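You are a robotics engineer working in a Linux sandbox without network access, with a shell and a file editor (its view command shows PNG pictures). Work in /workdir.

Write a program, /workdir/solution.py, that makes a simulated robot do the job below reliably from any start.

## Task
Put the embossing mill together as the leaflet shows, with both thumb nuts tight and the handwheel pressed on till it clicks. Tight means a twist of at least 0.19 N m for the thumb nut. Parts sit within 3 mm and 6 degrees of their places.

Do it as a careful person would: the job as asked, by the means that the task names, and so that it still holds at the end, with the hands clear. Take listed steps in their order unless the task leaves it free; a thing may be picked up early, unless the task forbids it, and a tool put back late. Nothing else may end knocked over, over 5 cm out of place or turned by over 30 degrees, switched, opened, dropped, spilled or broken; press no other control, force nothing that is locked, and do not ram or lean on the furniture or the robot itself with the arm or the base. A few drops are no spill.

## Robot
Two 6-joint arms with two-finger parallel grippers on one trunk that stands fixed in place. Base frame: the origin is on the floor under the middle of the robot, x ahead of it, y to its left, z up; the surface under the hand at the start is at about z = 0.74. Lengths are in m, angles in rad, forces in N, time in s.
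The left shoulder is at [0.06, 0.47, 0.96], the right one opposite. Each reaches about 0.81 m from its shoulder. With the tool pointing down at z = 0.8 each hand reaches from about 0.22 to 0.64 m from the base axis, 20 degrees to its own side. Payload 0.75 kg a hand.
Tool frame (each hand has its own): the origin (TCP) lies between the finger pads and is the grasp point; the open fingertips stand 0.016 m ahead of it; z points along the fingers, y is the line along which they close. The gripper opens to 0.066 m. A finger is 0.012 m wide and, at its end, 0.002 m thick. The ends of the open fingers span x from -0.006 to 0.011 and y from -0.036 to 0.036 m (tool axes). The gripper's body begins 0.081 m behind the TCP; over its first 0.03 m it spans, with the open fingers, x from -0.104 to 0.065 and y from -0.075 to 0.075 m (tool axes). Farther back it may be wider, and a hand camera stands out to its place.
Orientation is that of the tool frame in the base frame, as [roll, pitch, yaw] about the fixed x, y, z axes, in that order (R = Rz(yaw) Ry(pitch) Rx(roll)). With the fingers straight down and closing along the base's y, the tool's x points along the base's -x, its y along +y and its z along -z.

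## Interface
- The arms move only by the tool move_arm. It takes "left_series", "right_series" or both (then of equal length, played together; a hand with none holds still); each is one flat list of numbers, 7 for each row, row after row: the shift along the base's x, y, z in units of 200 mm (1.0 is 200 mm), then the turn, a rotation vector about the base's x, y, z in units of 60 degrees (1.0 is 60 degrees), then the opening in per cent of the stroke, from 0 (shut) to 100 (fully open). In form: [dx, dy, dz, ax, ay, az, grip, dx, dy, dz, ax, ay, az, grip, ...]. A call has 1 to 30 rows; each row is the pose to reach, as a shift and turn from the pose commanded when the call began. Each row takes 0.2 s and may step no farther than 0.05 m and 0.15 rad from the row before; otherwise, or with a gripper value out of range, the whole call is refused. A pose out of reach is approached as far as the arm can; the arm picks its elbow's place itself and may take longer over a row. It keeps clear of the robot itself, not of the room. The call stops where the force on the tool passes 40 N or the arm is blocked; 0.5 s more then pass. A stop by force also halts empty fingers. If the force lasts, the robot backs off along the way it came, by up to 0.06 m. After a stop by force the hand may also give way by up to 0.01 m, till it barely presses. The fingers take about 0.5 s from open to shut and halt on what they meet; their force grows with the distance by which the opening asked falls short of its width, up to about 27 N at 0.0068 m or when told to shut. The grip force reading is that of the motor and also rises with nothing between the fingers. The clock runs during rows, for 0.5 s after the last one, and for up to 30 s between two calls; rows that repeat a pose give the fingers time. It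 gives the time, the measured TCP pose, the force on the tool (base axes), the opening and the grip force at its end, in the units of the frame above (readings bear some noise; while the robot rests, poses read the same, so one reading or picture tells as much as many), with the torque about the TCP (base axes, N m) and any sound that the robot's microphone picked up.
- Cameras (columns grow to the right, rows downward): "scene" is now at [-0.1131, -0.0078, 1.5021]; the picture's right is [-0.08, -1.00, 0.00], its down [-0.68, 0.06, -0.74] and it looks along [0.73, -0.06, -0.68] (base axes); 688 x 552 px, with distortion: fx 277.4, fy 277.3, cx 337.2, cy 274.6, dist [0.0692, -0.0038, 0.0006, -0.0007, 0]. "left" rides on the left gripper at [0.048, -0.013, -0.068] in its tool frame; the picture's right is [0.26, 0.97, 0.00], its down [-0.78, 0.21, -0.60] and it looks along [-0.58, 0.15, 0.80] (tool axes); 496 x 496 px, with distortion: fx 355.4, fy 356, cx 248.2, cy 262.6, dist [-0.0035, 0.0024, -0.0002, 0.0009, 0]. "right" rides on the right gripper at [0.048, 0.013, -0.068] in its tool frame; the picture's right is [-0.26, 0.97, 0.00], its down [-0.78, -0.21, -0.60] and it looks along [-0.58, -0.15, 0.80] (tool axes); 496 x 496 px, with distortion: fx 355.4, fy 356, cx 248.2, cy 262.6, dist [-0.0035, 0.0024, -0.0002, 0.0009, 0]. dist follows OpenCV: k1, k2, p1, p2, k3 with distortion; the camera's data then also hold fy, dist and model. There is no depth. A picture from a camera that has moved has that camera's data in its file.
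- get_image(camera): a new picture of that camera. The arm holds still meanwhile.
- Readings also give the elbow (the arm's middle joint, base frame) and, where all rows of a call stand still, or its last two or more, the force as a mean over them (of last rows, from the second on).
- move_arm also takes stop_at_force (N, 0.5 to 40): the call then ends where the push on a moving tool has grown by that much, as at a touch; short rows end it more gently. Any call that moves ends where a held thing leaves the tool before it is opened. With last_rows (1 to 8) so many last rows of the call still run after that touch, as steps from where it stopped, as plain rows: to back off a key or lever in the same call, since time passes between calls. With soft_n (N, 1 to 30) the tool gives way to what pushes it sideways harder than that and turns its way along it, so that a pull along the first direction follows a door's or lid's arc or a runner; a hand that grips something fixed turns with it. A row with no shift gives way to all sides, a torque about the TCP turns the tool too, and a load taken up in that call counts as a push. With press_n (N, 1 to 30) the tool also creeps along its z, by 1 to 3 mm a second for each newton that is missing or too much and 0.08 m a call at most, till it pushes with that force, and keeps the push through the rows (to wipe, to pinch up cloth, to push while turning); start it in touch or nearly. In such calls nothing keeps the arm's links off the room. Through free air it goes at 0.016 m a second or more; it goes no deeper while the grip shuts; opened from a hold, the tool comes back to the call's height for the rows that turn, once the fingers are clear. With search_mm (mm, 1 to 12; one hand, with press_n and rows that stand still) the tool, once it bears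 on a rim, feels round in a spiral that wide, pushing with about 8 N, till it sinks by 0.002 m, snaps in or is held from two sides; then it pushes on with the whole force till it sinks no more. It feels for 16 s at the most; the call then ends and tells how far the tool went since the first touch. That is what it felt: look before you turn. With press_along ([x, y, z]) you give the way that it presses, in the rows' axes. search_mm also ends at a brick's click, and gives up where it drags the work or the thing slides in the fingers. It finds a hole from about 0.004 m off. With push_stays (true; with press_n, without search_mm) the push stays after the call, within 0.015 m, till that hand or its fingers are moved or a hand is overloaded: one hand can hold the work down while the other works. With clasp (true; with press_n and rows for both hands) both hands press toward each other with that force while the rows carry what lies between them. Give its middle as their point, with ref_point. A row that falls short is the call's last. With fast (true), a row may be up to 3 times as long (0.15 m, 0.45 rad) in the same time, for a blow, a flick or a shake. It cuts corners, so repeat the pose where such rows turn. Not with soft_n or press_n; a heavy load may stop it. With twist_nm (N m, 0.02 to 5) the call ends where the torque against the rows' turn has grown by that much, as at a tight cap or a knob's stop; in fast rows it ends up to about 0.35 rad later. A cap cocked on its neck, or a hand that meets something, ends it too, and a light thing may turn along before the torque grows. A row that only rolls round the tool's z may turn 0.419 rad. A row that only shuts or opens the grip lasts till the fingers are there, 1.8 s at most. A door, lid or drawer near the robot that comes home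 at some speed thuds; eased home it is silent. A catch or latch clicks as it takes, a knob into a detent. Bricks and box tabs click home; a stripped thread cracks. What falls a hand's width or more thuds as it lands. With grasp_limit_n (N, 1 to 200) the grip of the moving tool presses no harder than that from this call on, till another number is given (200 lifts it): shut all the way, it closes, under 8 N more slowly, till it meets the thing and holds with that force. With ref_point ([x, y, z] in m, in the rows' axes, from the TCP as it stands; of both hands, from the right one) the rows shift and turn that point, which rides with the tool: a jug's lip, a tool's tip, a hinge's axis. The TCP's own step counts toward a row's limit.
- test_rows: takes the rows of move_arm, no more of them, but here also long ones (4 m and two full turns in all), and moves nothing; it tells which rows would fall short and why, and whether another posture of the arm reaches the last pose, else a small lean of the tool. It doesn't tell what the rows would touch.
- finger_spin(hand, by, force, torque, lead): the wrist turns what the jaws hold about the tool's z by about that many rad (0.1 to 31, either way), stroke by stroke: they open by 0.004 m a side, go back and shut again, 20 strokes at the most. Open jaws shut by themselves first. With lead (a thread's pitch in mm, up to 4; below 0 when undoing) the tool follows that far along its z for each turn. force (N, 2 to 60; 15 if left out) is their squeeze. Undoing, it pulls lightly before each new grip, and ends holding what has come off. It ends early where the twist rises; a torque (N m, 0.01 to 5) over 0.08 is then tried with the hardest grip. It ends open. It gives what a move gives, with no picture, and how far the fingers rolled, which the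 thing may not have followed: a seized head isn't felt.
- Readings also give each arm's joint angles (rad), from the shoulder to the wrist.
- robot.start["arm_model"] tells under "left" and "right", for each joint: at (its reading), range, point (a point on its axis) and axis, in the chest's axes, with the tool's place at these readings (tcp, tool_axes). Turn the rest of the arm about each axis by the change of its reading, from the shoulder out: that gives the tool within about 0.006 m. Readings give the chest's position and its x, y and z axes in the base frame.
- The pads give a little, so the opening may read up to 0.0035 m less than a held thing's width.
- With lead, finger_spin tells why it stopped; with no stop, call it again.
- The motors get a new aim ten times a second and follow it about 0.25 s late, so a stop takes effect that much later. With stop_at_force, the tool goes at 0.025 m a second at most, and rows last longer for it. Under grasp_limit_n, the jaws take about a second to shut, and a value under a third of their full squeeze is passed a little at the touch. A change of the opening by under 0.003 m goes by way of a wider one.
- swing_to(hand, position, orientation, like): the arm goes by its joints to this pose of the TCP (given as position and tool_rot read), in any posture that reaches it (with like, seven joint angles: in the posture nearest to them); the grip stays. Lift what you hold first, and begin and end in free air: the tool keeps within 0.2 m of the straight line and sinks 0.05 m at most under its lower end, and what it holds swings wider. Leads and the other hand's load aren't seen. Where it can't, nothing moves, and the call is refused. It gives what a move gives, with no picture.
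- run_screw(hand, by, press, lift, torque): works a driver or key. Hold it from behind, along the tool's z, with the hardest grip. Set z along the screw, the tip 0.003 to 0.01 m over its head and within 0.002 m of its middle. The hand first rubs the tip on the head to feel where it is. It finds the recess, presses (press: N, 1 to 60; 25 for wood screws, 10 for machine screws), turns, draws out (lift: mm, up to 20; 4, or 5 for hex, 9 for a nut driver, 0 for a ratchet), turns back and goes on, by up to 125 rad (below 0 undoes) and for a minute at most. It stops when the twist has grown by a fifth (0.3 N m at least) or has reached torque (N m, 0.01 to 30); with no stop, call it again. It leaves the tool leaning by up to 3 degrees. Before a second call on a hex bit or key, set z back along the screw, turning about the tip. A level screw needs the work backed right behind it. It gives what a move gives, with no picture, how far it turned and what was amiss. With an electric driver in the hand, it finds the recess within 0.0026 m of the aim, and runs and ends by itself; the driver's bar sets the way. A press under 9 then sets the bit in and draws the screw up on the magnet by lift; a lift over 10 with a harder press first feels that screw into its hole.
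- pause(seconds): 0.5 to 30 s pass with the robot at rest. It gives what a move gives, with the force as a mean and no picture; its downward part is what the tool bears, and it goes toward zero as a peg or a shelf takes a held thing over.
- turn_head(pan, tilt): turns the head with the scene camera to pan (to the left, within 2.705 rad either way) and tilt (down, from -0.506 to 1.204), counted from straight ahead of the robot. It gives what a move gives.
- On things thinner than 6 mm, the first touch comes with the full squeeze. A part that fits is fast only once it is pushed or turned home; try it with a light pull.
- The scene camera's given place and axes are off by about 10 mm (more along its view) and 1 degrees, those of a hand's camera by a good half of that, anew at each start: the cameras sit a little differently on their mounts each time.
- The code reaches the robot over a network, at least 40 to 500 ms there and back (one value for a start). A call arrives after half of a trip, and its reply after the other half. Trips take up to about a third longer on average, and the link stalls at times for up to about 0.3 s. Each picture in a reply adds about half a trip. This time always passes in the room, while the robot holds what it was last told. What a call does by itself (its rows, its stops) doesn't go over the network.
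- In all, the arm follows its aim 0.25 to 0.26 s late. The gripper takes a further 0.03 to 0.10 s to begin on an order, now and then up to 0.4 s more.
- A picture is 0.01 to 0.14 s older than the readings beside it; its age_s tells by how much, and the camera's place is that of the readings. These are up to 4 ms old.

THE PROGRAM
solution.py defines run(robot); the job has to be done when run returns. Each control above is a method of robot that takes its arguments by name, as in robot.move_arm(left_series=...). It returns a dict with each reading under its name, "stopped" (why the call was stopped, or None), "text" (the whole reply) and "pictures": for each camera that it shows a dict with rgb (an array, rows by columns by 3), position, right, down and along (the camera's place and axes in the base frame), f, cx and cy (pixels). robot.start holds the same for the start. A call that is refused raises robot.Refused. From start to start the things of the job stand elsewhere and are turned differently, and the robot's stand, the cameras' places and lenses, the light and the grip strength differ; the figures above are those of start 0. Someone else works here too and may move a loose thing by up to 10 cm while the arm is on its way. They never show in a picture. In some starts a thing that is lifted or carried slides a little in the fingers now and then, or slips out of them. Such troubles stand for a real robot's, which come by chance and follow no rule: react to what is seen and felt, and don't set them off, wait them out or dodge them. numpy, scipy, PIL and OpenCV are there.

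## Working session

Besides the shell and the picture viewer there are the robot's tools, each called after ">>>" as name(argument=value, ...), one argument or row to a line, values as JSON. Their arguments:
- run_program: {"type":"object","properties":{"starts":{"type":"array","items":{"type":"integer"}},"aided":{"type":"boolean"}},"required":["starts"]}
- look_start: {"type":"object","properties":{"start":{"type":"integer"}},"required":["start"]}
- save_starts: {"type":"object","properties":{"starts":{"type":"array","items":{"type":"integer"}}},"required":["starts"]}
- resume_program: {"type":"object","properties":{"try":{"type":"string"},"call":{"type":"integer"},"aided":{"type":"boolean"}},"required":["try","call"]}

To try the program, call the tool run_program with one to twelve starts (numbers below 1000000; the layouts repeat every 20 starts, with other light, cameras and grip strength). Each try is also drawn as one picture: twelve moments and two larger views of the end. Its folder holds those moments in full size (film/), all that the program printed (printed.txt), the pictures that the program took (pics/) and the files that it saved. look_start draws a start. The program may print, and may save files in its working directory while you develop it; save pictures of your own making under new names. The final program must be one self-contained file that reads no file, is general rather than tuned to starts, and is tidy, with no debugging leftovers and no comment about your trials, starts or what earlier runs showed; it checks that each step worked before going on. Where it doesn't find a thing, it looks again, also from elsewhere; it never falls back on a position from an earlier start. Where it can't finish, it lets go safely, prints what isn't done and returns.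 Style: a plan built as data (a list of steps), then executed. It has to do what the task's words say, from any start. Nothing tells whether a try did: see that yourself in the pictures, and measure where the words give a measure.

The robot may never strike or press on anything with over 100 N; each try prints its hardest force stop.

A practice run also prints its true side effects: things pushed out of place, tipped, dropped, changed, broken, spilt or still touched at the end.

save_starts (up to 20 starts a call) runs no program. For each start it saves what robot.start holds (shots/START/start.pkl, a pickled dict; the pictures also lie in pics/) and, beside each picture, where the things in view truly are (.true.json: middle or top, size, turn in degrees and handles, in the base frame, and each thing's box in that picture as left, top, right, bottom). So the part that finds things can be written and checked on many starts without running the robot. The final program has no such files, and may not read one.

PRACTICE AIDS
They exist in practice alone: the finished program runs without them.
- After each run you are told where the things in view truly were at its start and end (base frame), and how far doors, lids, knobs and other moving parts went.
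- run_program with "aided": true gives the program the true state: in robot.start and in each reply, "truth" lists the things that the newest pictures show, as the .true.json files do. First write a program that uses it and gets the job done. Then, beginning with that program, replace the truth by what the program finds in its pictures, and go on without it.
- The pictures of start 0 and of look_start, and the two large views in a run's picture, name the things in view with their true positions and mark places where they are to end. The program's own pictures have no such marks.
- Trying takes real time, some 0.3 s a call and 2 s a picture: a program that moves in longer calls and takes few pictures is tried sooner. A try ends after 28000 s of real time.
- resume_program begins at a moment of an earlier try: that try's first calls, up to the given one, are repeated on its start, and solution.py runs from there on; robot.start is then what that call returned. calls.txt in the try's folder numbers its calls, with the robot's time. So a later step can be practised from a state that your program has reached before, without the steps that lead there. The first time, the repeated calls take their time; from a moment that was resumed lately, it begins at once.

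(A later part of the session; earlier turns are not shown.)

```bash
cd /workdir && cat src/h_job.py src/j_plan.py
```

```text
# ---------------------------------------------------------------- seeing where things are

WORKPLACE = shift(325, -10, TABLE) @ turn(EZ, -70)      # where both hands reach all of the frame from above
SCAN = [(560, -60), (580, -310), (600, 200), (380, -200), (380, 170), (560, -440), (580, 340), (690, -50), (340, 0)]
FRAME_SEEN = 0.46                                       # the least score of a true sighting
NEW_STAND = 1 / np.r_[14, 14, np.inf, np.inf, np.inf, 0.07]     # a frame seen this far off has been moved


def levelled(T):
    """The frame's pose as it stands on the table."""
    return shift(*apply(T, FRAME.middle)[:2], TABLE) @ turn(EZ, heading(T))


class Bench:
    """The arms, and what they have seen of the frame and the parts."""

    def __init__(self, robot):
        self.robot = robot
        self.arms = [Arm(robot, 'right'), Arm(robot, 'left')]
        self.busy = list(self.arms)         # the arms that are not at their resting places
        self.frame, self.loose = None, []
        self.seats = []                     # (kind, pose in the frame) of the parts put in
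        self.sightings = []                 # (arm, joints, camera pose in the frame, number of the frame's stand)
        self.stands = []
        self.built = FRAME                  # the frame with those parts in it
        self.hints = []                     # places near which a lost part is looked for first
        self.insertion = None               # the part that is being put in

    @property
    def mill(self):
        return [self.frame] + [Thing(kind, self.frame.pose @ seat) for kind, seat in self.seats]

    def add(self, kind, seat):
        self.seats.append((kind, seat))
        self.built = replace(FRAME, shape=FRAME.shape.carrying([(kind.shape, seat) for kind, seat in self.seats]))

    def rest(self, arm):
        side = np.sign(SHOULDERS[arm.side][1])
        arm.travel(shift(290, 330 * side, 970) @ turn(EZ, -30 * side) @ DOWN)
        if arm in self.busy:
            self.busy.remove(arm)

    def use(self, arm):
        """Gives the bench to one arm."""
        for other in list(self.busy):
            if other is not arm:
                self.rest(other)
        self.busy = [arm]

    def look(self, arm, point, distance, roll=0.0, lean=0.0):
        T = view(arm, np.asarray(point, float), distance, roll, lean)
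        if T is None:
            return None
        self.use(arm)
        arm.travel(T)
        return arm.picture()

    def by_nearness(self, point):
        return sorted(self.arms, key=lambda arm: (bool(arm.held), np.linalg.norm(SHOULDERS[arm.side][:2] - point[:2])))

    # -- calibration

    def calibrate_camera(self, arm):
        """Finds the camera's true place on the hand from the fingers' outlines, and the table's colour."""
        self.rest(arm)
        cov = spread(7, 0.35)
        for width in (STROKE, 42, 54, STROKE):
            arm.open(width)
            picture, fingers = arm.picture(), finger_shape(round(arm.width, 1))
            picture.fingers, T = [], arm.tool
            for _ in range(5):
                found = fit(picture, fingers, T, carried(cov, picture.eye, T[:3, 3]), keep=8)
                T = found.pose
                if found.score > 0.65:
                    break
            if found.score > 0.6:
                arm.mount = inv(T) @ picture.camera
                cov = carried(found.cov, T[:3, 3], picture.eye) + spread(0.25, 0.02)
                if arm.white is not None:
                    return arm.open()
                side = np.sign(SHOULDERS[arm.side][1])
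                bare = picture.project(np.array([(x, side * y, TABLE) for x in range(250, 430, 6)
                                                 for y in range(120, 390, 6)], float))
                colours = picture.sample(picture.smooth, bare[picture.inside(bare)][None])[0]
                colours = colours[colours[:, 1] > 0.7 * np.percentile(colours[:, 1], 80)]
                unclipped = colours[colours.max(1) < 248]
                arm.white = np.median(unclipped if len(unclipped) > 20 else colours, 0)
        raise Trouble(f'the {arm.side} camera does not show the fingers clearly')

    def adjust(self):
        """The joint offsets of both arms, and the frame's stands, that best explain all sightings."""
        def misses(x):
            out = [x[:12] / 0.04]
            for arm, joints, camera, stand in self.sightings:
                a, (sx, sy, yaw) = 6 * self.arms.index(arm), x[12:].reshape(-1, 3)[stand]
                seen = shift(sx, sy, TABLE) @ turn(EZ, yaw) @ camera @ inv(arm.mount)
                out.append(difference(seen, forward(arm.side, joints + x[a:a + 6])) / ([1.2] * 3 + [0.005] * 3))
            return np.concatenate(out)
        start = np.concatenate([arm.offsets for arm in self.arms] + self.stands)
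        x = least_squares(misses, start, loss='soft_l1', f_scale=2, x_scale='jac').x
        self.arms[0].offsets, self.arms[1].offsets = x[:6], x[6:12]
        self.stands = list(x[12:].reshape(-1, 3))
        self.frame.pose = shift(*self.stands[-1][:2], TABLE) @ turn(EZ, self.stands[-1][2])

    def sight(self, arm, picture):
        """Adds a sighting of the frame; if it is not where it was, it has a new stand."""
        known, shape, found = any(a is arm for a, *_ in self.sightings), self.built.shape, None
        for mm, degrees in ((0, 0), (25, 15)) if known else ():
            T = self.frame.pose
            cov = carried(spread(5, 1.2), arm.tool[:3, 3], T[:3, 3]) + spread((mm, mm, 0), (0, 0, degrees))
            found = fit(picture, shape, T, cov, keep=8)
            if found.score > FRAME_SEEN:
                break
        if not found or found.score <= FRAME_SEEN:
            found = next(iter(find(picture, self.built, 1.5 if known else 4)), None)
            if not found or found.score <= FRAME_SEEN:
                return False
            facing = EX if self.frame is None else self.frame.pose[:3, 1]
            T = max((found.pose @ twin for twin in HALF_TURN), key=lambda U: U[:3, 1] @ facing)
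            found = fit(picture, shape, T, carried(spread(1, 0.5), picture.eye, T[:3, 3]))
        if self.frame is None or known and np.linalg.norm(difference(found.pose, self.frame.pose) * NEW_STAND) > 1:
            self.frame = Thing(FRAME, levelled(found.pose))
            self.new_stand()
        self.sightings.append((arm, arm.joints, inv(found.pose) @ picture.camera, len(self.stands) - 1))
        self.adjust()
        return True

    def new_stand(self):
        self.stands.append(np.r_[self.frame.pose[:2, 3], heading(self.frame.pose)])

    def search_frame(self):
        """Looks where the frame was, and then over the whole bench, until it is seen."""
        points = SCAN
        if self.frame:
            points = [self.frame.pose[:2, 3]] + SCAN
            self.new_stand()
        for point in points:
            for arm in self.by_nearness(np.array(point)):
                picture = self.look(arm, (*point, TABLE + 40), 350)
                if picture and self.sight(arm, picture):
                    return
        raise Trouble('the mill frame is not to be seen')

    def measure_frame(self, rolls):
        """Looks at the frame from several sides with each hand, which also calibrates the arms."""
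        for arm in sorted(self.arms, key=lambda a: a not in self.busy):
            seen = 0
            for roll in [*rolls, 30, -30, 110, -110]:
                if seen < len(rolls):
                    picture = self.look(arm, self.frame.middle, 290, roll, 10 * (roll == 0))
                    seen += bool(picture and self.sight(arm, picture))
            if not seen:
                raise Trouble(f'the {arm.side} camera does not show the mill frame')

    # -- close looks

    def see_frame(self, arm, picture, seat=None, kind=None):
        """The frame's pose as this picture shows it, close to the hand."""
        others = [(arm.held.kind.shape, arm.tool @ arm.hold)] if arm.held else []
        others += [(kind.shape, self.frame.pose @ seat)] if kind else []
        T, best = self.frame.pose, None
        for mm, degrees in ((2, 1), (6, 3), (15, 8)):
            cov = carried(spread(2, 0.5), arm.tool[:3, 3], T[:3, 3]) + spread((mm, mm, 0), (0, 0, degrees))
            found = fit(picture, self.built.shape, T, cov, others)
            best = found if best is None or found.score > best.score + 0.03 else best
            if best.score > 0.48:
                break
        if best.score < 0.33:
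            raise Trouble('the mill frame is not where it was')
        self.frame.pose = levelled(best.pose)
        return best.pose

    def see_hold(self, arm, picture, frame=None):
        """Renews the pose of the held part in the hand; it may have slid in the fingers."""
        kind, tool = arm.held.kind, arm.tool
        T, pivot = tool @ arm.hold, apply(tool, (PAD, 0, 12))
        others = [] if frame is None else [(self.built.shape, frame)]
        best = None
        for mm, degrees in ((0.6, 1.0), (2.5, 5), (6, 14)):
            cov = carried(spread((mm, 0.4, mm), (1.2, degrees, 1.2), tool), pivot, T[:3, 3])
            found = fit(picture, kind.shape, T, cov, others)
            best = found if best is None or found.score > best.score + 0.05 else best
            if mm > 1 and best.score > 0.45:
                break
        if best.score < 0.25:
            raise Trouble(f'the {kind.name} is not to be seen in the hand')
        arm.hold = inv(tool) @ kind.nearest(best.pose, T)

    def see_part(self, arm, picture, thing, mm):
        """Renews the pose of a lying part; False if it is not there."""
        kind, others = thing.kind, [t.body for t in self.loose + self.mill if t is not thing]
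        best = None
        for scale, tilt in ((1, 0.7), (2.5, 0.7), (1.5, 6)):
            cov = spread(mm * scale, (tilt, tilt, 1.2 * mm * scale))
            found = fit(picture, kind.shape, thing.pose, carried(cov, thing.middle, thing.pose[:3, 3]), others)
            best = found if best is None or found.score > best.score + 0.05 else best
            if best.score > (0.52 if scale == 1 else 0.45):
                break
        if best.score > 0.42:
            thing.pose = kind.nearest(right_way_round(picture, kind, best, others).pose, thing.pose)
        return best.score > 0.42

    # -- surveys

    def note(self, picture, kinds):
        """Enters the loose parts that a picture shows."""
        for kind in kinds:
            for found in find(picture, kind, others=[thing.body for thing in self.mill]):
                thing = Thing(kind, found.pose)
                near = [t for t in self.loose + self.mill[1:] if np.linalg.norm(t.middle - thing.middle) < 18
                        or t.kind.shape.depth(apply(inv(t.pose), thing.middle[None]))[0] > -3]
                if found.score > 0.45 and not near:
                    self.loose.append(thing)

    def forget(self, things):
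        """Drops what is known of these parts, but for where to look for them first."""
        self.loose = [thing for thing in self.loose if thing not in things]
        self.hints = [thing.middle for thing in things] + self.hints

    def survey(self, wanted, points):
        """Looks at the points, from changing sides, until as many parts of each kind are known as wanted."""
        def missing():
            return [kind for kind, count in wanted.items() if sum(t.kind is kind for t in self.loose) < count]
        for roll in (0, 70, -70):
            for point in points:
                if not missing():
                    return
                for arm in self.by_nearness(np.array(point)):
                    picture = self.look(arm, (*point[:2], TABLE + 20), 310, roll)
                    if picture:
                        self.note(picture, missing())
                        break
        if missing():
            raise Trouble('not to be seen: ' + ', '.join(kind.name for kind in missing()))


# ---------------------------------------------------------------- the plan

@dataclass
class Step:
    title: str
    actions: tuple
    kind: Kind = None
    seat: np.ndarray = None     # the part's pose in the frame
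    contacts: tuple = ()        # (distance from the seat where the part meets a guide, how well it has to be in line)
    way: np.ndarray = field(default_factory=lambda: EZ)


SET_IN = (put_in, check_seat)
SCREW_ON = (start_nut, change_hands, run_nut_down, tighten_nut, check_seat)
PRESS_ON = (slide_on, press_home, check_seat)
SIDES = {'far from the handwheel': -HOUSING, 'by the handwheel': HOUSING}
PLAN = [
    Step('find the frame and the parts', (prepare,)),
    Step('slide the frame within reach of both hands', (bring_frame,)),
    Step('rubber roller', SET_IN, RUBBER_ROLLER, shift(z=40), ((61, 1.5), (8, 0.7))),
    *[Step(f'bearing {side}', SET_IN, BEARING, shift(x, 0, 45), ((51, 0.7),)) for side, x in SIDES.items()],
    Step('brass roller', SET_IN, BRASS_ROLLER, shift(z=72), ((29, 1.5), (7, 0.7))),
    *[Step(f'pressure block {side}', SET_IN, BLOCK, shift(x, 0, 72), ((24, 0.7),)) for side, x in SIDES.items()],
    *[Step(f'clamp bar {side}', SET_IN, BAR, shift(x, 0, POST_TOP), ((20, 0.6),)) for side, x in SIDES.items()],
    *[Step(f'thumb nut {side}', SCREW_ON, NUT, shift(x, POST, 104), ((13, 0.6),)) for side, x in SIDES.items()],
    *[Step(f'feed table {side}', SET_IN, FEED_TABLE, shift(0, y, 48), ((6, 0.7),))
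      for side, y in (('by the studs', PILLAR[1]), ('by the dowels', -PILLAR[1]))],
    Step('handwheel', PRESS_ON, WHEEL, shift(68, 0, 72), ((16, 0.7),), EX),
]
ATTEMPTS = 8


def clear(bench, arm):
    """Gets a hand into free air, and notes whether it still holds its part."""
    if arm.held and arm.width < arm.gripped - 4:
        bench.hints.insert(0, arm.tool[:2, 3])
        arm.held = None
    if not arm.held and arm.opening == 0:
        arm.open(arm.width + 8)
    arm.anchor()
    if not arm.held:
        arm.open()


def recover(bench):
    for arm in bench.busy:
        clear(bench, arm)
    if bench.frame:
        bench.search_frame()


def carry_out(bench, step):
    """Goes through a step's actions; one that fails is tried anew."""
    done = 0
    for attempt in range(ATTEMPTS):
        try:
            if attempt:
                recover(bench)
            while done < len(step.actions):
                step.actions[done](bench, step)
                done += 1
            return True
        except Exception as trouble:
            print(f'{step.title}: {trouble}')
            done *= not isinstance(trouble, Lost)
    return False


def withdraw(bench):
    """Sets down what a hand still holds, and takes both hands out of the way."""
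    for arm in list(bench.busy):
        for _ in range(2):
            try:
                clear(bench, arm)
                if arm.held:
                    put_aside(bench, arm)
                bench.rest(arm)
                break
            except Exception as trouble:
                print(f'withdrawing the {arm.side} hand: {trouble}')


def run(robot):
    bench, steps = Bench(robot), list(PLAN)
    while steps and carry_out(bench, steps[0]):
        steps.pop(0)
    withdraw(bench)
    print('Not done: ' + '; '.join(step.title for step in steps) if steps else 'The mill is put together.')
```

```bash
cd /workdir && sed -n 1,260p src/i_skills.py
```

```text
# ---------------------------------------------------------------- handling

FRICTION_RADIUS = 113.0     # how far from its middle the frame bears on the table
SEATED = 2.9                # a part that is seen this near its seat, and goes no farther, is home
DETOUR = 5.0                # what it costs to set a part down and grip it anew
STAGES = [(330, -230), (340, 190), (290, -300), (300, 270), (390, -170), (390, 130), (480, -40)]


def source_site(bench, thing):
    others = [t for t in bench.loose + bench.mill if t is not thing]
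    return Site(thing.pose, others, floor=thing.kind.foot(thing.pose), play=4)


def pick(bench, thing, choice):
    """Grips a lying part, steering by two looks at it, and lifts it; False if it does not lie as planned."""
    arm, kind, site = choice.arm, thing.kind, source_site(bench, thing)
    bench.use(arm)
    arm.open()
    planned, hold = thing.pose, inv(choice.tools[0]) @ thing.pose
    arm.travel(withdrawn(choice.tools[0], site, 60))
    for distance, mm in ((24, 4.0), (12, 1.5)):
        if not bench.see_part(arm, arm.picture(), thing, mm):
            bench.loose.remove(thing)
            return False
        off = difference(thing.pose, planned)
        if np.linalg.norm(off[:3]) > 12 or np.linalg.norm(off[3:]) > 0.2:
            return False
        tool = thing.pose @ inv(hold)
        if distance == 12:
            arm.open(choice.width + 2 * site.play + 1)
        arm.move(withdrawn(tool, site, distance), stride=12)
    arm.settle(withdrawn(tool, site, 10), 0.9, tool[:3, 2], tries=3)
    arm.move(withdrawn(tool, site, 1), stride=4)
    arm.settle(tool, 0.9, np.zeros(3), tries=2)
    arm.shut()
    if abs(arm.width - choice.width) > 4:
        width = arm.width
        arm.open(choice.width + 2 * site.play)
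        arm.move(withdrawn(tool, site, 40))
        raise Trouble(f'the fingers shut to {width:.1f} mm on the {kind.name}')
    arm.held, arm.hold = thing, nudged(hold, difference(inv(arm.tool) @ thing.pose, hold) * [1, 0, 1, 0, 1, 0])
    bench.loose.remove(thing)
    arm.move(shift(z=15) @ arm.tool, stride=6)
    arm.follow([arm.solve(arm.raised(arm.tool))])
    bench.see_hold(arm, arm.picture())
    return True


def let_go(arm, play, way, distance):
    """Opens the fingers a little and draws the hand back."""
    arm.relax()
    arm.held = None
    arm.open(arm.width + 2 * play + 1)
    arm.move(shift(*distance * way) @ arm.tool, stride=8)


def set_down(bench, arm, T):
    """Puts the held part on the table, at about that pose."""
    thing = arm.held
    tool = T @ inv(arm.hold)
    tool = shift(z=TABLE - arm.lowest(tool, arm.width)) @ tool
    arm.travel(shift(z=25) @ tool)
    arm.settle(shift(z=8) @ tool, 1.0, tries=3)
    arm.move(shift(z=-4) @ tool, stride=3, free=False)
    thing.pose = arm.tool @ arm.hold
    thing.pose = shift(z=TABLE - thing.kind.foot(thing.pose)) @ thing.pose
    let_go(arm, 6, -tool[:3, 2], 35)
    bench.loose.append(thing)


def put_aside(bench, arm):
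    """Frees a hand by setting its part down on a free spot."""
    kind = arm.held.kind
    for site in free_sites(bench, arm.held, SAME):
        choice = choose([arm], kind, [replace(site, floor=TABLE - 20)], [(inv(arm.hold), arm.width, 0)])
        if choice:
            return set_down(bench, arm, choice.tools[0] @ arm.hold)
    raise Trouble(f'there is no room to set the {kind.name} down')


def as_held(arm, site):
    """The choice of bringing the held part to a site just as it sits in the fingers, or None."""
    return choose([arm], arm.held.kind, [replace(site, play=0, room=-0.5, twins=None)], [(inv(arm.hold), arm.width, 0)])


def fetch(bench, step):
    """Gets the step's part into a hand that can put it in, by way of a free spot on the table if need be."""
    kind = step.kind
    for arm in bench.arms:
        if arm.held:
            if choice := as_held(arm, target_site(bench, step)):
                bench.use(arm)
                return choice
            put_aside(bench, arm)
    for _ in range(6):
        if not any(thing.kind is kind for thing in bench.loose):
            bench.survey({kind: 1}, bench.hints + SCAN)
        things = [thing for thing in bench.loose if thing.kind is kind]
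        route = best_route(bench, things, target_site(bench, step))
        if route is None:
            bench.forget(things)
            bring_frame(bench, step)
            raise Trouble(f'no grip gets the {kind.name} from where it lies to its place')
        thing, choice, direct = route
        lying = thing.pose
        if not pick(bench, thing, choice):
            if thing not in bench.loose:
                bench.survey({kind: len(things)}, [thing.middle] + SCAN)
        elif direct:
            return choice
        else:
            set_down(bench, choice.arm, choice.tools[1] @ inv(choice.tools[0]) @ lying)
    raise Trouble(f'the {kind.name} could not be picked up')


def best_route(bench, things, target):
    """Which of the things to take, with which grip, and whether that grip also serves at the target."""
    kind = things[0].kind
    things = [thing for thing in things if gap(kind.shape, thing.pose, [bench.frame]) < 3] or things
    routes = [(choice.cost, thing, choice, True) for thing in things
              if (choice := choose(bench.arms, kind, [source_site(bench, thing), target]))]
    if min((route[0] for route in routes), default=np.inf) > DETOUR:
        routes += [(DETOUR + cost, thing, choice, False) for thing in things
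                   for cost, choice in stagings(bench, thing, target)]
    return min(routes, key=lambda route: route[0])[1:] if routes else None


def free_sites(bench, thing, rest):
    """Places on the table where there is room for a part."""
    kind, others = thing.kind, [t for t in bench.loose + bench.mill if t is not thing]
    for spot in STAGES:
        for yaw in (-90, -45, 0, 45) if kind is not NUT else (0,):
            T = shift(*spot, TABLE - kind.foot(rest)) @ turn(EZ, yaw) @ rest
            if gap(kind.shape, T, others) >= 10:
                yield Site(T, others, play=4)


def stagings(bench, thing, target):
    """Grips, with their costs, that take the part to a spot from which it can be gripped for the target."""
    kind, spot = thing.kind, None
    for site in free_sites(bench, thing, SAME):
        if spot is not None and np.linalg.norm(site.pose[:2, 3] - spot) > 1:
            break
        first = choose(bench.arms, kind, [source_site(bench, thing), site])
        second = first and choose(bench.arms, kind, [site, target])
        if second:
            spot = site.pose[:2, 3]
            yield first.cost + second.cost, first


def misfit(kind, T, goal, way):
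    """How far the ends of a part stand off the goal along the way, and by how much at most they are off that line."""
    points = kind.middle + np.array([[1], [-1]]) * 0.42 * np.ptp(kind.corners, axis=0) * np.eye(3)[:, None]
    off = (apply(T, points) - apply(goal, points)).reshape(-1, 3)
    along = off @ way
    return along, np.linalg.norm(off - along[:, None] * way, axis=1).max()


class Insertion:
    """Steers a held part along a straight way to its seat in the frame."""

    def __init__(self, bench, choice, step, left_at=None):
        self.bench, self.arm, self.step, self.kind = bench, choice.arm, step, step.kind
        self.frame = bench.frame.pose
        self.seat = self.kind.nearest(step.seat, inv(self.frame) @ choice.tools[-1] @ self.arm.hold)
        self.left_at = left_at      # how far from its seat the part was let go

    @property
    def way(self):
        return self.frame[:3, :3] @ self.step.way

    @property
    def misfit(self):
        return misfit(self.kind, self.arm.tool @ self.arm.hold, self.frame @ self.seat, self.way)

    @property
    def offset(self):
        return self.misfit[0].mean()

    def tool(self, offset):
        """The tool's pose with the part that far from its seat."""
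        return shift(*offset * self.way) @ self.frame @ self.seat @ inv(self.arm.hold)

    def look(self):
        picture = self.arm.picture()
        self.frame = self.bench.see_frame(self.arm, picture)
        self.bench.see_hold(self.arm, picture, self.frame)

    def approach(self):
        self.arm.travel(self.tool(self.step.contacts[0][0] + 18))
        self.look()

    def align(self, offset, tolerance):
        """Brings the part in line at that distance from its seat, and checks it in a picture."""
        if not as_held(self.arm, target_site(self.bench, self.step)):
            raise Trouble(f'the {self.kind.name} has slid too far in the fingers')
        for attempt in range(3):
            self.arm.settle(self.tool(offset), 0.75 * tolerance, self.way, tries=6)
            self.look()
            if self.misfit[1] < tolerance * (1.4 + 0.5 * attempt) and abs(self.offset - offset) < 3:
                return

    def push(self, distance, gain=0.7, most=1.0, aim=np.zeros(3)):
        """Pushes the part on along its way, and toward its line or a point beside it."""
        aside = (self.frame @ self.seat - self.arm.tool @ self.arm.hold)[:3, 3] + aim
        aside -= self.way * (aside @ self.way)
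        self.arm.push(gain * aside / max(1, gain * np.linalg.norm(aside) / most) - distance * self.way)

    def feel_in(self, contact, press):
        """Advances the part in small steps; while it stands on a rim, it is slid round its line under a light push."""
        stood = 0
        for _ in range(26):
            if self.offset < max(contact - 4.5, 3):
                return True
            load = self.arm.force @ self.way
            advance = 2.0 if self.offset > contact + 2 else np.clip(0.6 * (press - load), -1.5, 2)
            stood += advance < 1.2
            radius = np.clip(0.2 * (stood - 3), 0, 1.8) * (self.offset > contact - 2)
            self.push(advance + 0.8 * (self.offset < contact - 2), most=1.4 if stood else 1.0,
                      aim=radius * rotation(0.7 * stood * self.way) @ self.frame[:3, 1])
        return False

    def sink(self, depth, patience):
        """Advances the part in its guides till it is that far from its seat, or goes no farther."""
        self.arm.move(self.tool(depth), stride=3.5, free=False)
        pressed = 0
        while self.offset > depth and pressed < patience:
            before = self.offset
            self.push(1.8, most=1.5)
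            pressed = pressed + 1 if before - self.offset < 0.5 else 0

    def back_off(self, contact):
        self.arm.move(self.tool(contact + 10), stride=6, free=False)
        self.look()

    def enter(self, contact, tolerance):
        """Gets the part past the place where it first meets its guides."""
        for press in (7, 8, 10, 12):
            self.align(contact + 6, tolerance)
            if self.feel_in(contact, press):
                return
            self.back_off(contact)
        raise Trouble(f'the {self.kind.name} does not go in')

    def home(self):
        self.sink(-2.5, patience=2)
        self.look()
        return self.offset < SEATED - 0.5 or self.misfit[0].max() < SEATED

    def hand_over(self):
        """From now on the frame bears the part, and the hand must not lift it out."""
        self.left_at, self.arm.held = self.offset, None

    def release(self, play=3):
        """Leaves the part where it is, and draws the hand back to where its camera shows all of it."""
        if self.arm.held:
            self.hand_over()
        if self.arm.opening == 0:
            let_go(self.arm, play, self.way, min(self.step.contacts[0][0], 30) + 15)
            self.arm.open()
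```

```bash
cd /workdir && sed -n 260,520p src/i_skills.py
```

```text
            self.arm.open()

    def inspect(self):
        """Looks at the part that was let go, and gives how far its farther end is from the seat."""
        bench, arm, kind = self.bench, self.arm, self.kind
        self.frame = bench.frame.pose
        if np.linalg.norm((self.tool(30) - arm.tool)[:3, 3]) > 45:
            bench.use(arm)
            arm.travel(self.tool(35))
        picture, seat = arm.picture(), shift(*self.left_at * self.step.way) @ self.seat
        self.frame = bench.see_frame(arm, picture, seat, kind)
        goal, best = self.frame @ self.seat, None
        for mm, degrees in ((1.5, 1.5), (4, 6)):
            found = fit(picture, kind.shape, self.frame @ seat, spread(mm, degrees), [(bench.built.shape, self.frame)])
            best = found if best is None or found.score > best.score + 0.05 else best
            if best.score > 0.45:
                break
        along, aside = misfit(kind, kind.nearest(best.pose, goal), goal, self.way)
        if best.score < 0.3 or aside > 3.5:
            bench.hints.insert(0, goal[:2, 3])
            raise Lost(f'the {kind.name} is not in its place')
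        self.left_at = along.mean()
        return along.max()


def target_site(bench, step):
    """A nut has to be held in line to be turned, and a bar by the end that meets its stud first."""
    F = bench.frame.pose
    return Site(F @ step.seat, bench.mill, way=F[:3, :3] @ step.way, play=3, upright=step.kind is NUT,
                twins=[SAME] if step.kind is BAR else None)


def bring_near(bench, step):
    bench.insertion = Insertion(bench, fetch(bench, step), step)
    bench.insertion.approach()
    return bench.insertion


def put_in(bench, step):
    insertion = bring_near(bench, step)
    for contact in step.contacts:
        insertion.enter(*contact)
    for _ in range(3):
        if insertion.home():
            return
        insertion.back_off(contact[0])
        insertion.enter(*contact)
    if not insertion.home():
        raise Trouble(f'the {step.kind.name} sticks {insertion.offset:.1f} mm short of its seat')


def check_seat(bench, step):
    """Lets the part go and looks at it; one that has not come to its seat is taken out again."""
    insertion = bench.insertion
    insertion.release()
    if (high := insertion.inspect()) > SEATED:
        bench.loose.insert(0, Thing(step.kind, insertion.frame @ shift(*insertion.left_at * step.way) @ insertion.seat))
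        raise Lost(f'the {step.kind.name} stands {high:.1f} mm off its seat')
    bench.add(step.kind, step.seat)


# -- the nuts

SWING = 2.75        # a stroke turns the wrist from this angle on one side to the same on the other
LIGHT = 12          # the grip for running a nut down, in N
SNUG, TIGHT = 0.15, 0.31    # wrist torques in N m; the latter allows for friction and for the reading's error


def start_nut(bench, step):
    """Sets the nut on its stud and gives it a first turn."""
    insertion = bring_near(bench, step)
    insertion.enter(*step.contacts[0])
    insertion.sink(3, patience=1)
    insertion.look()
    insertion.hand_over()
    insertion.arm.shut(LIGHT)
    insertion.arm.roll(SWING)


def change_hands(bench, step):
    """Leaves the nut to the other arm if that one is less stretched over it."""
    insertion, choice = bench.insertion, choose(bench.arms, NUT, [target_site(bench, step)])
    if choice and choice.arm is bench.by_nearness(choice.tools[0][:2, 3])[0] and choice.arm is not insertion.arm:
        insertion.release(8)
        choice.arm.hold = inv(choice.grip)
        bench.insertion = Insertion(bench, choice, step, insertion.left_at)


def regrip_nut(insertion, angle):
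    """Opens the fingers, turns the wrist back to that angle and centres it over the nut; gives the nut's height."""
    arm = insertion.arm
    if arm.opening == 0:
        arm.open(42)
        arm.push(8 * EZ)
        arm.roll(angle)
    height = insertion.inspect()
    over = arm.solve(insertion.frame @ shift(z=insertion.left_at + 21.5) @ insertion.step.seat @ DOWN)[:5]
    if abs(arm.joints[5] - angle) > 0.2:
        arm.move(shift(z=15) @ arm.at(np.r_[over, arm.joints[5]]) @ shift(-PAD))
        arm.roll(angle)
    T = arm.at(np.r_[over, angle]) @ shift(-PAD)
    arm.move(T, stride=4)
    arm.creep(T, 1.3)
    return height


def run_nut_down(bench, step):
    """Turns the nut stroke by stroke until it bears on its bar."""
    insertion, arm, heights = bench.insertion, bench.insertion.arm, []
    while len(heights) < 4 or heights[-4] - heights[-1] > 0.8:
        heights.append(regrip_nut(insertion, -SWING))
        arm.shut(LIGHT)
        arm.push(-1.5 * EZ)
        near = heights[-1] < 2.3
        for angle in np.linspace(-SWING, SWING, 12 if near else 2)[1:]:
            arm.roll(angle)
            if near and arm.twist > SNUG:
                return
    raise Trouble(f'the thumb nut goes no farther, {heights[-1]:.1f} mm above its bar')


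def tighten_nut(bench, step):
    insertion, arm = bench.insertion, bench.insertion.arm
    regrip_nut(insertion, 0)
    arm.shut()
    if abs(arm.width - 23) > 4:
        raise Trouble('the fingers missed the thumb nut')
    unloaded = arm.twist
    while arm.command[5] < SWING:
        arm.roll(arm.command[5] + (0.03 if arm.twist - unloaded > 0.08 else 0.12))
        if min(arm.twist, arm.twist - unloaded) > TIGHT:
            return insertion.release(8)
    raise Trouble('the thumb nut does not come tight')


# -- the handwheel

def slide_on(bench, step):
    """Threads the wheel onto its shaft."""
    insertion, (contact, tolerance) = bring_near(bench, step), step.contacts[0]
    for _ in range(5):
        insertion.align(contact + 4, tolerance)
        insertion.arm.settle(insertion.tool(contact + 1), 0.5, insertion.way)
        for _ in range(9):
            insertion.push(2, 0.6, 1)
            if insertion.offset < contact - 8:
                return insertion.hand_over()
        insertion.back_off(contact)
    raise Trouble('the handwheel does not go onto its shaft')


def press_home(bench, step):
    """Presses the wheel on till it clicks; if nothing is heard, a light pull has to show that it is fast."""
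    insertion, arm = bench.insertion, bench.insertion.arm
    if arm.opening:
        insertion.inspect()
        arm.move(insertion.tool(insertion.left_at), stride=6)
        arm.shut()
    clicks = arm.clicks
    for _ in range(14):
        insertion.push(3.5, 0.3, 0.5)
        if arm.clicks > clicks:
            break
    else:
        arm.move(insertion.tool(0), free=False)
        for _ in range(5):
            insertion.push(-3, 0)
            if insertion.offset > 4:
                insertion.left_at = insertion.offset
                raise Trouble('the handwheel has not clicked')
    insertion.left_at = 0.0
    insertion.release(8)


# -- the frame

def towed(T, hitch, middle):
    """The poses through which the frame slides when it is pulled by a point of its own till its middle is there."""
    path = [T]
    for _ in range(4):
        step = (middle + path[-1][:3, :3] @ hitch - apply(T, hitch)) * [1, 1, 0] / 20
        path = [T]
        for _ in range(20):
            lever = path[-1][:3, :3] @ hitch * [1, 1, 0]
            swing = np.degrees(np.cross(lever, step)[2] / (FRICTION_RADIUS ** 2 + lever @ lever))
            path.append(shift(*step) @ path[-1] @ about(hitch, EZ, swing))
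    return path


def towing(bench, middle):
    """The grip on a pillar that brings the frame there best turned, with the pads facing the pull; and its path."""
    start, ways = bench.frame.pose, []
    pull = unit(apply(inv(start), middle))
    for hitch in [np.array([sx * PILLAR[0], sy * PILLAR[1], 39]) for sx in SIGNS for sy in SIGNS]:
        path = towed(start, hitch, middle)
        grips = [(grip(hitch, side * apply(turn(EZ, askew), pull), lean, 5), 16.0, (askew / 20) ** 2 + abs(lean) / 20)
                 for askew in (0, -15, 15, -30, 30, -45, 45) for side in SIGNS for lean in range(-45, 46, 15)]
        sites = [Site(T, [Thing(kind, T @ seat) for kind, seat in [(FRAME, SAME)] + bench.seats] + bench.loose, play=4)
                 for T in (path[0], path[-1])]
        choice = choose(bench.arms, FRAME, sites, grips)
        if choice:
            ways.append((choice.cost + abs(wrapped(heading(path[-1]) - heading(WORKPLACE))) / 2, choice, path))
    if not ways:
        raise Trouble('the mill frame is out of reach')
    return min(ways, key=lambda way: way[0])[1:]


def tow(bench, middle):
    """Slides the frame over the table by one of its pillars."""
    choice, path = towing(bench, middle)
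    arm = choice.arm
    bench.use(arm)
    arm.open()
    arm.travel(path[0] @ choice.grip @ shift(z=-85))
    for distance in (35, 20):
        seen = bench.see_frame(arm, arm.picture())
        arm.move(seen @ choice.grip @ shift(z=-distance), stride=10)
        arm.open(choice.width + 9 + (distance > 20) * 20)
    arm.settle(seen @ choice.grip @ shift(z=-20), 0.9, arm.tool[:3, 2], tries=3)
    arm.move(seen @ choice.grip, stride=5)
    arm.shut()
    hold, lag = inv(path[0]) @ arm.tool, np.zeros(3)
    for i in (8, 14, 18, 20, 20, 20):
        if abs(arm.width - choice.width) > 4 or np.linalg.norm(lag) > 55:
            break
        aim = shift(*lag) @ path[i] @ hold
        arm.move(aim, stride=9, free=False)
        lag = (aim - arm.tool)[:3, 3] * [1, 1, 0]
        bench.frame.pose = levelled(arm.tool @ inv(hold))
        if np.linalg.norm((path[-1] @ hold - arm.tool)[:2, 3]) < 6:
            break
    let_go(arm, 4, -arm.tool[:3, 2], 45)
    arm.open()
    bench.search_frame()


def prepare(bench, step):
    for arm in bench.arms:
        if arm.white is None:
            bench.calibrate_camera(arm)
    bench.search_frame()
    bench.measure_frame((0, 75, -75))
    bench.survey(Counter(step.kind for step in PLAN if step.kind), SCAN[1:3] * 2 + SCAN)


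def bring_frame(bench, step):
    """Tows the frame straight out from between the boards, and then sideways to the workplace."""
    for attempt in range(6):
        off = (WORKPLACE - bench.frame.pose)[:3, 3]
        if np.abs(off).max() < 12 + 2 * attempt:
            return bench.measure_frame((0, 80))
        tow(bench, WORKPLACE[:3, 3] - off * EY * (off[0] < -50))
    raise Trouble('the mill frame does not come to the workplace')
```

```bash
cd /workdir && cat mk.py debug.py ed.py e21.py t11.py v.py; cat lg.sh; ls
```

```text
# usage: mk.py final | mk.py [steps like 0-9,12] [run first] [exp.py]
import sys,glob,pickle,zlib,base64
src=''.join(open(f).read() for f in sorted(glob.glob('/workdir/src/*.py')))
a=sys.argv[1:]
if a[:1]!=['final']:
    exp=a.pop() if a and a[-1].endswith('.py') else None
    todo=[i for r in (a[0] if a else '0-99').split(',') for i in range(int(r.split('-')[0]),int(r.split('-')[-1])+1)]; saved=None
    if len(a)>1:
        d=glob.glob(f'/workdir/runs/{a[1]}*')[0]; s=pickle.load(open(d+'/dbg.pkl','rb'))['states'][int(a[2])]
        saved=base64.b64encode(zlib.compress(pickle.dumps(s))).decode(); print('resume',d,'call',s['calls'])
    if exp: src+=open('/workdir/'+exp).read()+f'\nPLAN[{todo[-1]}].actions=(experiment,)\n'
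    src+=open('/workdir/debug.py').read()+f'\nRESUME={(todo,saved)!r}\n'
compile(src,'s','exec'); open('/workdir/solution.py','w').write(src)


# ======== development appendix
import pickle, time, traceback, base64, zlib
np.set_printoptions(precision=2, suppress=True, linewidth=200)
KINDS = [FRAME, RUBBER_ROLLER, BRASS_ROLLER, BEARING, BLOCK, BAR, NUT, FEED_TABLE, WHEEL]
DBG = dict(log=[], calls=0, pics=[], fits=[], states={}, t0=time.time())
import builtins
_log = open('log.txt', 'w')
def print(*a):
    builtins.print(*a, file=_log, flush=True)
    e = __import__('sys').exc_info()[1]
    if e and not isinstance(e, Trouble) and not str(a[0]).startswith(('Trace', ' ')): builtins.print(traceback.format_exc()[-500:])
    if not str(a[0]).startswith((' ', '===')): builtins.print(' '.join(map(str, a))[:150] if not str(a[0]).startswith('Trace') else a[0], f'[c{DBG["calls"]}]')
def _name(shape): return next((k.name for k in KINDS if k.shape is shape), 'fingers' if FINGER in shape.stuff else 'mill frame')
def _deg(t): return t * np.r_[1, 1, 1, [57.3] * 3]
class Spy:
    def __init__(s, r): s._r = r; s.start = r.start; s.Refused = r.Refused
    def __getattr__(s, name):
        def f(**kw):
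            out = getattr(s._r, name)(**kw); DBG['calls'] += 1
            extra = [l for l in out['text'].split('\n') if not l.startswith(('t:', 'left_', 'right_', 'chest', 'head', 'left j', 'right j'))]
            extra = [l for l in extra if not l.startswith('stop')]
            if name != 'get_image' and (extra or out.get('stopped')): print('   reply', name, extra, out.get('stopped'))
            return out
        return f
_picture = Arm.picture
def picture(self):
    p = _picture(self); p.number = len(DBG['pics'])
    DBG['pics'].append(dict(side=self.side, camera=p.camera, tool=self.tool, width=self.width, white=self.white, call=DBG['calls'], joints=self.joints,
        data=dict(f=p.focal[0], fy=p.focal[1], cx=p.centre[0], cy=p.centre[1], dist=p.dist), png=cv2.imencode('.png', p.rgb)[1]))
    print(f'  P{p.number} {self.side} call {DBG["calls"]} tool {self.tool[:3,3]} w {self.width:.1f}')
    return p
Arm.picture = picture
_fit = fit
def fit(picture, shape, prior, cov, others=(), keep=5):
    f = _fit(picture, shape, prior, cov, others, keep)
    DBG['fits'].append(dict(pic=picture.number, name=_name(shape), prior=prior, cov=cov, others=[(_name(s), T) for s, T in others], pose=f.pose, score=f.score))
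    if traceback.extract_stack()[-2].name not in ('find', 'right_way_round'):
        print(f'    fit {_name(shape)} {f.score:.2f} e{f.evidence:.0f} d{_deg(difference(f.pose, prior))} sd{_deg(np.sqrt(np.diag(f.cov)))}')
    return f
_follow = Arm.follow
def follow(self, path, stride=28.0, free=True):
    _follow(self, path, stride, free)
    print(f'      mv{"" if free else " contact"} {self.side[0]} c{DBG["calls"]} err {_deg(difference(self.tool, self.at(path[-1])))} F {self.reply[self.side + "_contact_force"]} w {self.width:.1f}')
Arm.follow = follow
def wrap(cls, name, after):
    old = getattr(cls, name)
    def f(self, *a, **k):
        r = old(self, *a, **k); after(self, *a); return r
    setattr(cls, name, f)
wrap(Insertion, 'look', lambda s: print(f'   => along {s.offset:.2f} ({s.misfit[0].max():.1f}) aside {s.misfit[1]:.2f} off {_deg(difference(inv(s.frame) @ s.arm.tool @ s.arm.hold, s.seat))}'))
wrap(Arm, 'answered', lambda s, *a: DBG['log'].append((DBG['calls'], s.side, s.joints, s.command, s.reply[s.side + '_contact_force'], s.reply[s.side + '_wrist_torque'], s.held and s.held.kind.name)))
wrap(Arm, 'push', lambda s, v: print(f'      push {v} c{DBG["calls"]} tool {s.tool[:3,3]} F {s.reply[s.side + "_contact_force"]}'))
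wrap(Insertion, 'push', lambda s, *a: print(f'      push    at {(inv(s.frame @ s.step.seat) @ s.arm.tool @ s.arm.hold)[:3,3]}'))
_feel = Insertion.feel_in
def feel_in(s, *a):
    c = DBG['calls']; r = _feel(s, *a); print(f'   feel_in {a} {r} in {DBG["calls"] - c} steps, F {s.arm.force}'); return r
Insertion.feel_in = feel_in
wrap(Bench, 'adjust', lambda s: print('   offsets', s.arms[0].offsets * 1000, s.arms[1].offsets * 1000, s.stands[-1]))
wrap(Bench, 'survey', lambda s, *a: print('   loose', [(t.kind.name, *np.round(t.middle).astype(int).tolist(), round(heading(t.pose))) for t in s.loose]))
wrap(Bench, 'calibrate_camera', lambda s, arm: print('   mount', _deg(difference(arm.mount, MOUNTS[arm.side])), arm.white))
wrap(Arm, 'shut', lambda s, *a: print('   shut', s.width, s.reply[s.side + '_grasp_force']))
wrap(Arm, 'roll', lambda s, *a: print(f'      roll c{DBG["calls"]} q6 {s.joints[5]:.3f} twist {s.twist:.2f} F {s.reply[s.side + "_contact_force"]} w {s.width:.1f} t {s.reply["t"]}'))
_inspect = Insertion.inspect
def inspect(s):
    r = _inspect(s); print(f'   inspect {s.left_at:.1f} ({r:.1f}) score {DBG["fits"][-1]["score"]:.2f} frame {s.frame[:2,3]} {heading(s.frame):.1f}'); return r
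Insertion.inspect = inspect
_pick = pick
def pick(bench, thing, choice):
    print(f' pick {thing.kind.name} at {thing.middle} by {choice.arm.side} cost {choice.cost:.1f} grip {choice.grip[:3,3]} leans {[round(angle(T[:3,2],-EZ)) for T in choice.tools]}')
    return _pick(bench, thing, choice)
def _state(b):
    arms = [{k: v for k, v in a.__dict__.items() if k not in ('robot', 'reply', 'held', 'force')} for a in b.arms]
    rest = {k: v for k, v in b.__dict__.items() if k not in ('robot', 'arms', 'busy', 'frame', 'loose', 'seats', 'sightings', 'built', 'insertion')}
    return dict(arms=arms, busy=[b.arms.index(a) for a in b.busy], frame=b.frame and b.frame.pose, loose=[(KINDS.index(t.kind), t.pose) for t in b.loose],
                seats=[(KINDS.index(k), T) for k, T in b.seats], sightings=[(b.arms.index(s[0]),) + s[1:] for s in b.sightings], rest=rest)
_run, _init = run, Bench.__init__
def run(robot):
    todo, saved = RESUME
    def init(b, r):
        _init(b, r)
        if saved:
            s = pickle.loads(zlib.decompress(base64.b64decode(saved))); DBG['calls'] = s['calls']
            for a, d in zip(b.arms, s['arms']): a.__dict__.update(d)
            b.busy = [b.arms[i] for i in s['busy']]; b.frame = Thing(FRAME, s['frame']); b.loose = [Thing(KINDS[k], T) for k, T in s['loose']]
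            [b.add(KINDS[k], T) for k, T in s['seats']]; b.sightings = [(b.arms[x[0]],) + x[1:] for x in s['sightings']]; b.__dict__.update(s['rest'])
    Bench.__init__ = init
    globals()['ATTEMPTS'] = ATTEMPTS if len(todo) > 6 else 2
    old = carry_out
    def wrapped_step(b, step):
        i = next(k for k, s in enumerate(PLAN) if s is step)
        if i not in DBG['states']: DBG['states'][i] = pickle.loads(pickle.dumps(dict(_state(b), calls=DBG['calls'])))
        if i not in todo: return True
        print(f'=== step {i} {step.title}: call {DBG["calls"]}, t {b.arms[0].reply["t"]}, {time.time() - DBG["t0"]:.0f} s real, {time.process_time():.0f} s cpu')
        ok = old(b, step)
        if ok: DBG['states'][i + 1] = pickle.loads(pickle.dumps(dict(_state(b), calls=DBG['calls'])))
        return ok
    globals()['carry_out'] = wrapped_step
    try:
        _run(Spy(robot))
    except Exception:
        print('Trace' + traceback.format_exc()[-900:])
    pickle.dump(DBG, open('dbg.pkl', 'wb'))
    print(f'END {DBG["calls"]} calls, {len(DBG["pics"])} pictures, {time.time() - DBG["t0"]:.0f} s real, {time.process_time():.0f} s cpu')
def sub(f,a,b,n=1):
    f=path(f); s=open(f).read(); assert s.count(a)>=1,(f,a); open(f,'w').write(s.replace(a,b) if n==0 else s.replace(a,b,n))
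def between(f,a,b,new):
    f=path(f); s=open(f).read(); i=s.index(a); j=s.index(b,i) if b else len(s); open(f,'w').write(s[:i]+new+s[j:])
def path(f):
    import glob
    return glob.glob(f'/workdir/src/{f}_*.py')[0] if len(f)==1 else '/workdir/'+f

def experiment(bench, step):
    rng = np.random.default_rng(int(bench.frame.pose[0, 3] * 1000))
    DBG['drops'] = []
    def truth():
        return bench.robot.get_image(camera='scene').get('truth', [])
    order = [PLAN[i] for i in (12, 13, 8, 9, 3, 4, 6, 7, 10, 11, 14, 5, 2)]
    for st in order:
        try:
            kind = st.kind
            things = [t for t in bench.loose if t.kind is kind]
            route = things and best_route(bench, things, target_site(bench, st))
            if not route: continue
            thing, choice, direct = route; arm = choice.arm
            if not pick(bench, thing, choice): continue
            goal = choice.tools[-1]
            goal = shift(z=st.contacts[0][0] + 18) @ goal if direct and kind is not WHEEL else shift(z=25) @ goal
            a, b = arm.tool, arm.raised(goal)
            if rng.random() < 0.5:
                tilt = turn(EY, rng.uniform(-30, 30)); a, b = arm.raised(a @ tilt), arm.raised(b @ tilt)
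                arm.follow([arm.solve(a)])
            frac = rng.choice([0, rng.uniform(0.05, 1.0)], p=[0.35, 0.65])
            cmds = arm.commands([arm.solve(b)], 28.0)[:22]
            k = int(frac * (len(cmds) - 1)); cmds = cmds[:k + 3] if k else [arm.command] * 2
            cmds = [arm.command] + cmds
            rows = np.array(arm.rows(cmds)).reshape(-1, 7); arm.opening = min(arm.width + 8, STROKE); rows[k:, 6] = 100 * arm.opening / STROKE
            arm.held = None
            try: arm.answered(bench.robot.move_arm(**{arm.side + '_series': rows.ravel().tolist()}), cmds[-1])
            except Trouble: pass
            where = arm.tool[:3, 3]
            arm.anchor(); arm.open(); bench.rest(arm); bench.robot.pause(seconds=3)
            tr = truth()
            known = [t.middle for t in bench.loose if t.kind is kind] + [d['middle'] for d in DBG['drops'] if d['kind'] == kind.name and d['middle'] is not None]
            def new(tr): return [t for t in tr if t['name'].startswith(kind.name) and all(np.linalg.norm(np.array(t['centre']) * 1000 - k) > 18 for k in known)]
            if not new(tr) and bench.look(arm, (*where[:2], TABLE + 20), 350):
                tr = bench.robot.get_image(camera=arm.side).get('truth', [])
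            mine = [np.array(t['centre']) * 1000 for t in new(tr)]
            d = dict(true=(new(tr) + [None])[0], kind=kind.name, where=where, frac=frac, middle=mine[0] if mine else None, truth=tr, pics=[], frame=bench.frame.pose, loose=[(t.kind.name, t.pose) for t in bench.loose])
            DBG['drops'].append(d)
            print(' DROP', kind.name, f'{frac:.2f}', where, d['middle'], d['true'] and (d['true']['tilt'], d['true']['foot_top_z']))
            if not mine: continue
            for point, dist, roll in [(np.r_[mine[0][:2] + rng.uniform(-70, 70, 2), TABLE + 20], 310, 0)] + [(mine[0] + rng.normal(size=3) * 4, 230, r) for r in (0, 90, -90)]:
                for arm in bench.by_nearness(point):
                    p = next((p for far in (0, 25, 50, 90) if (p := bench.look(arm, point, dist + far, roll))), None)
                    if p: d['pics'].append(p.number); break
        except Exception as e:
            print(' trouble', e)
            for arm in bench.busy:
                arm.held = None; arm.open(); clear(bench, arm)
from v import *
def drops():
    for s in range(8):
        D=dbg(f'034_start{s}')
        for i,d in enumerate(D['drops']): yield s,i,D,d
if __name__=='__main__':
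    by={}
    for s,i,D,d in drops():
        t=d['true']; by.setdefault(d['kind'],[]).append(f"{s}.{i}:"+('none' if not t else f"t{t['tilt']}/f{t['foot_top_z'][0]*1000-740:.0f}/p{len(d['pics'])}"))
    for k,v in by.items(): print(k,' '.join(v))
    want=sys.argv[1].split(',') if len(sys.argv)>1 else []
    ims=[]
    for s,i,D,d in drops():
        if d['true'] and len(d['pics'])>1 and (f'{s}.{i}' in want or any(w in d['kind'] for w in want) and d['true']['tilt']>3):
            P=pic(D,d['pics'][1]); ims.append(zoom(P.rgb,P.project(d['middle']),70,200,0.7,text=f"{s}.{i} t{d['true']['tilt']}"))
    if ims: mont(ims,8)
# viewer: python3 v.py RUN pic[:half] ...   (draws last fits of each kind)
from dev import *
KINDS=[FRAME, RUBBER_ROLLER, BRASS_ROLLER, BEARING, BLOCK, BAR, NUT, FEED_TABLE, WHEEL]
BY={k.name:k for k in KINDS}
def dbg(run): return pickle.load(open(sorted(glob.glob(f'/workdir/runs/{run}*'))[0]+'/dbg.pkl','rb'))
def pic(D,n):
    p=D['pics'][n]; data=dict(p['data'],rgb=cv2.imdecode(p['png'],1))
    P=Picture(data,p['camera'],[(finger_shape(round(p['width'],1),0.8),p['tool'])],p['white']); P.number=n
    return P
def draw(D,n,half=248,size=496,c=None,dots=True):
    P=pic(D,n); pts=[]; txt=f'P{n}'
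    best={}
    for f in D['fits']:
        if f['pic']==n and f['name'] in BY and f['score']>best.get(f['name'],dict(score=-1))['score']: best[f['name']]=f
    for name,f in best.items():
        e=Edges(P,BY[name].shape,f['pose'],[(BY[k].shape,T) for k,T in f['others'] if k in BY])
        if len(e.points) and dots: pts.append((P.project(apply(f['pose'],e.points)),(0,255,255) if name==FRAME.name else (255,0,255)))
        txt+=f' {name.split()[-1]} {f["score"]:.2f}'
    if c is None and half<248: c=P.project(apply(D['pics'][n]['tool'],(3,0,20)))
    return zoom(P.rgb,c,half,size,0.7,pts,txt)
if __name__=='__main__':
    D=dbg(sys.argv[1]); ims=[]
    for a in sys.argv[2:]:
        dots=not a.endswith('n'); a=a.rstrip('n').split(':')
        ims.append(draw(D,int(a[0]),int(a[1]) if len(a)>1 else 248,496 if len(sys.argv)>4 else 700,dots=dots))
    mont(ims,min(3,len(ims)) if len(ims)!=4 else 2)
def restore(s):
    class R: start=pickle.load(open('/workdir/shots/0/start.pkl','rb'))
    b=Bench(R)
    for a, d in zip(b.arms, s['arms']): a.__dict__.update(d)
    b.busy = [b.arms[i] for i in s['busy']]; b.frame = Thing(FRAME, s['frame']); b.loose = [Thing(KINDS[k], T) for k, T in s['loose']]
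    [b.add(KINDS[k], T) for k, T in s['seats']]; b.sightings = [(b.arms[x[0]],) + x[1:] for x in s['sightings']]; b.__dict__.update(s['rest'])
    return b
#!/bin/bash
# lg.sh RUN [from-regex] : compact log
f=$(ls -d runs/$1* | head -1)/log.txt
grep -vE '^      mv|^    fit|^  P[0-9]|offsets|^      push|^      roll' $f | cut -c1-${2:-170}
base.py
bb.pkl
col.pkl
debug.py
dev.py
e1.py
e20.py
e21.py
ed.py
ex1.py
fr.pkl
kin0.py
lg.sh
mk.py
mont.py
mount.pkl
p1.py
pics
pm.py
runs
shots
small.pkl
solution.py
src
src_030
start0
t.py
t10.py
t11.py
t2.py
t3.py
t4.py
t5.py
t6.py
t7.py
t8.py
t9.py
tab.py
v.py
```

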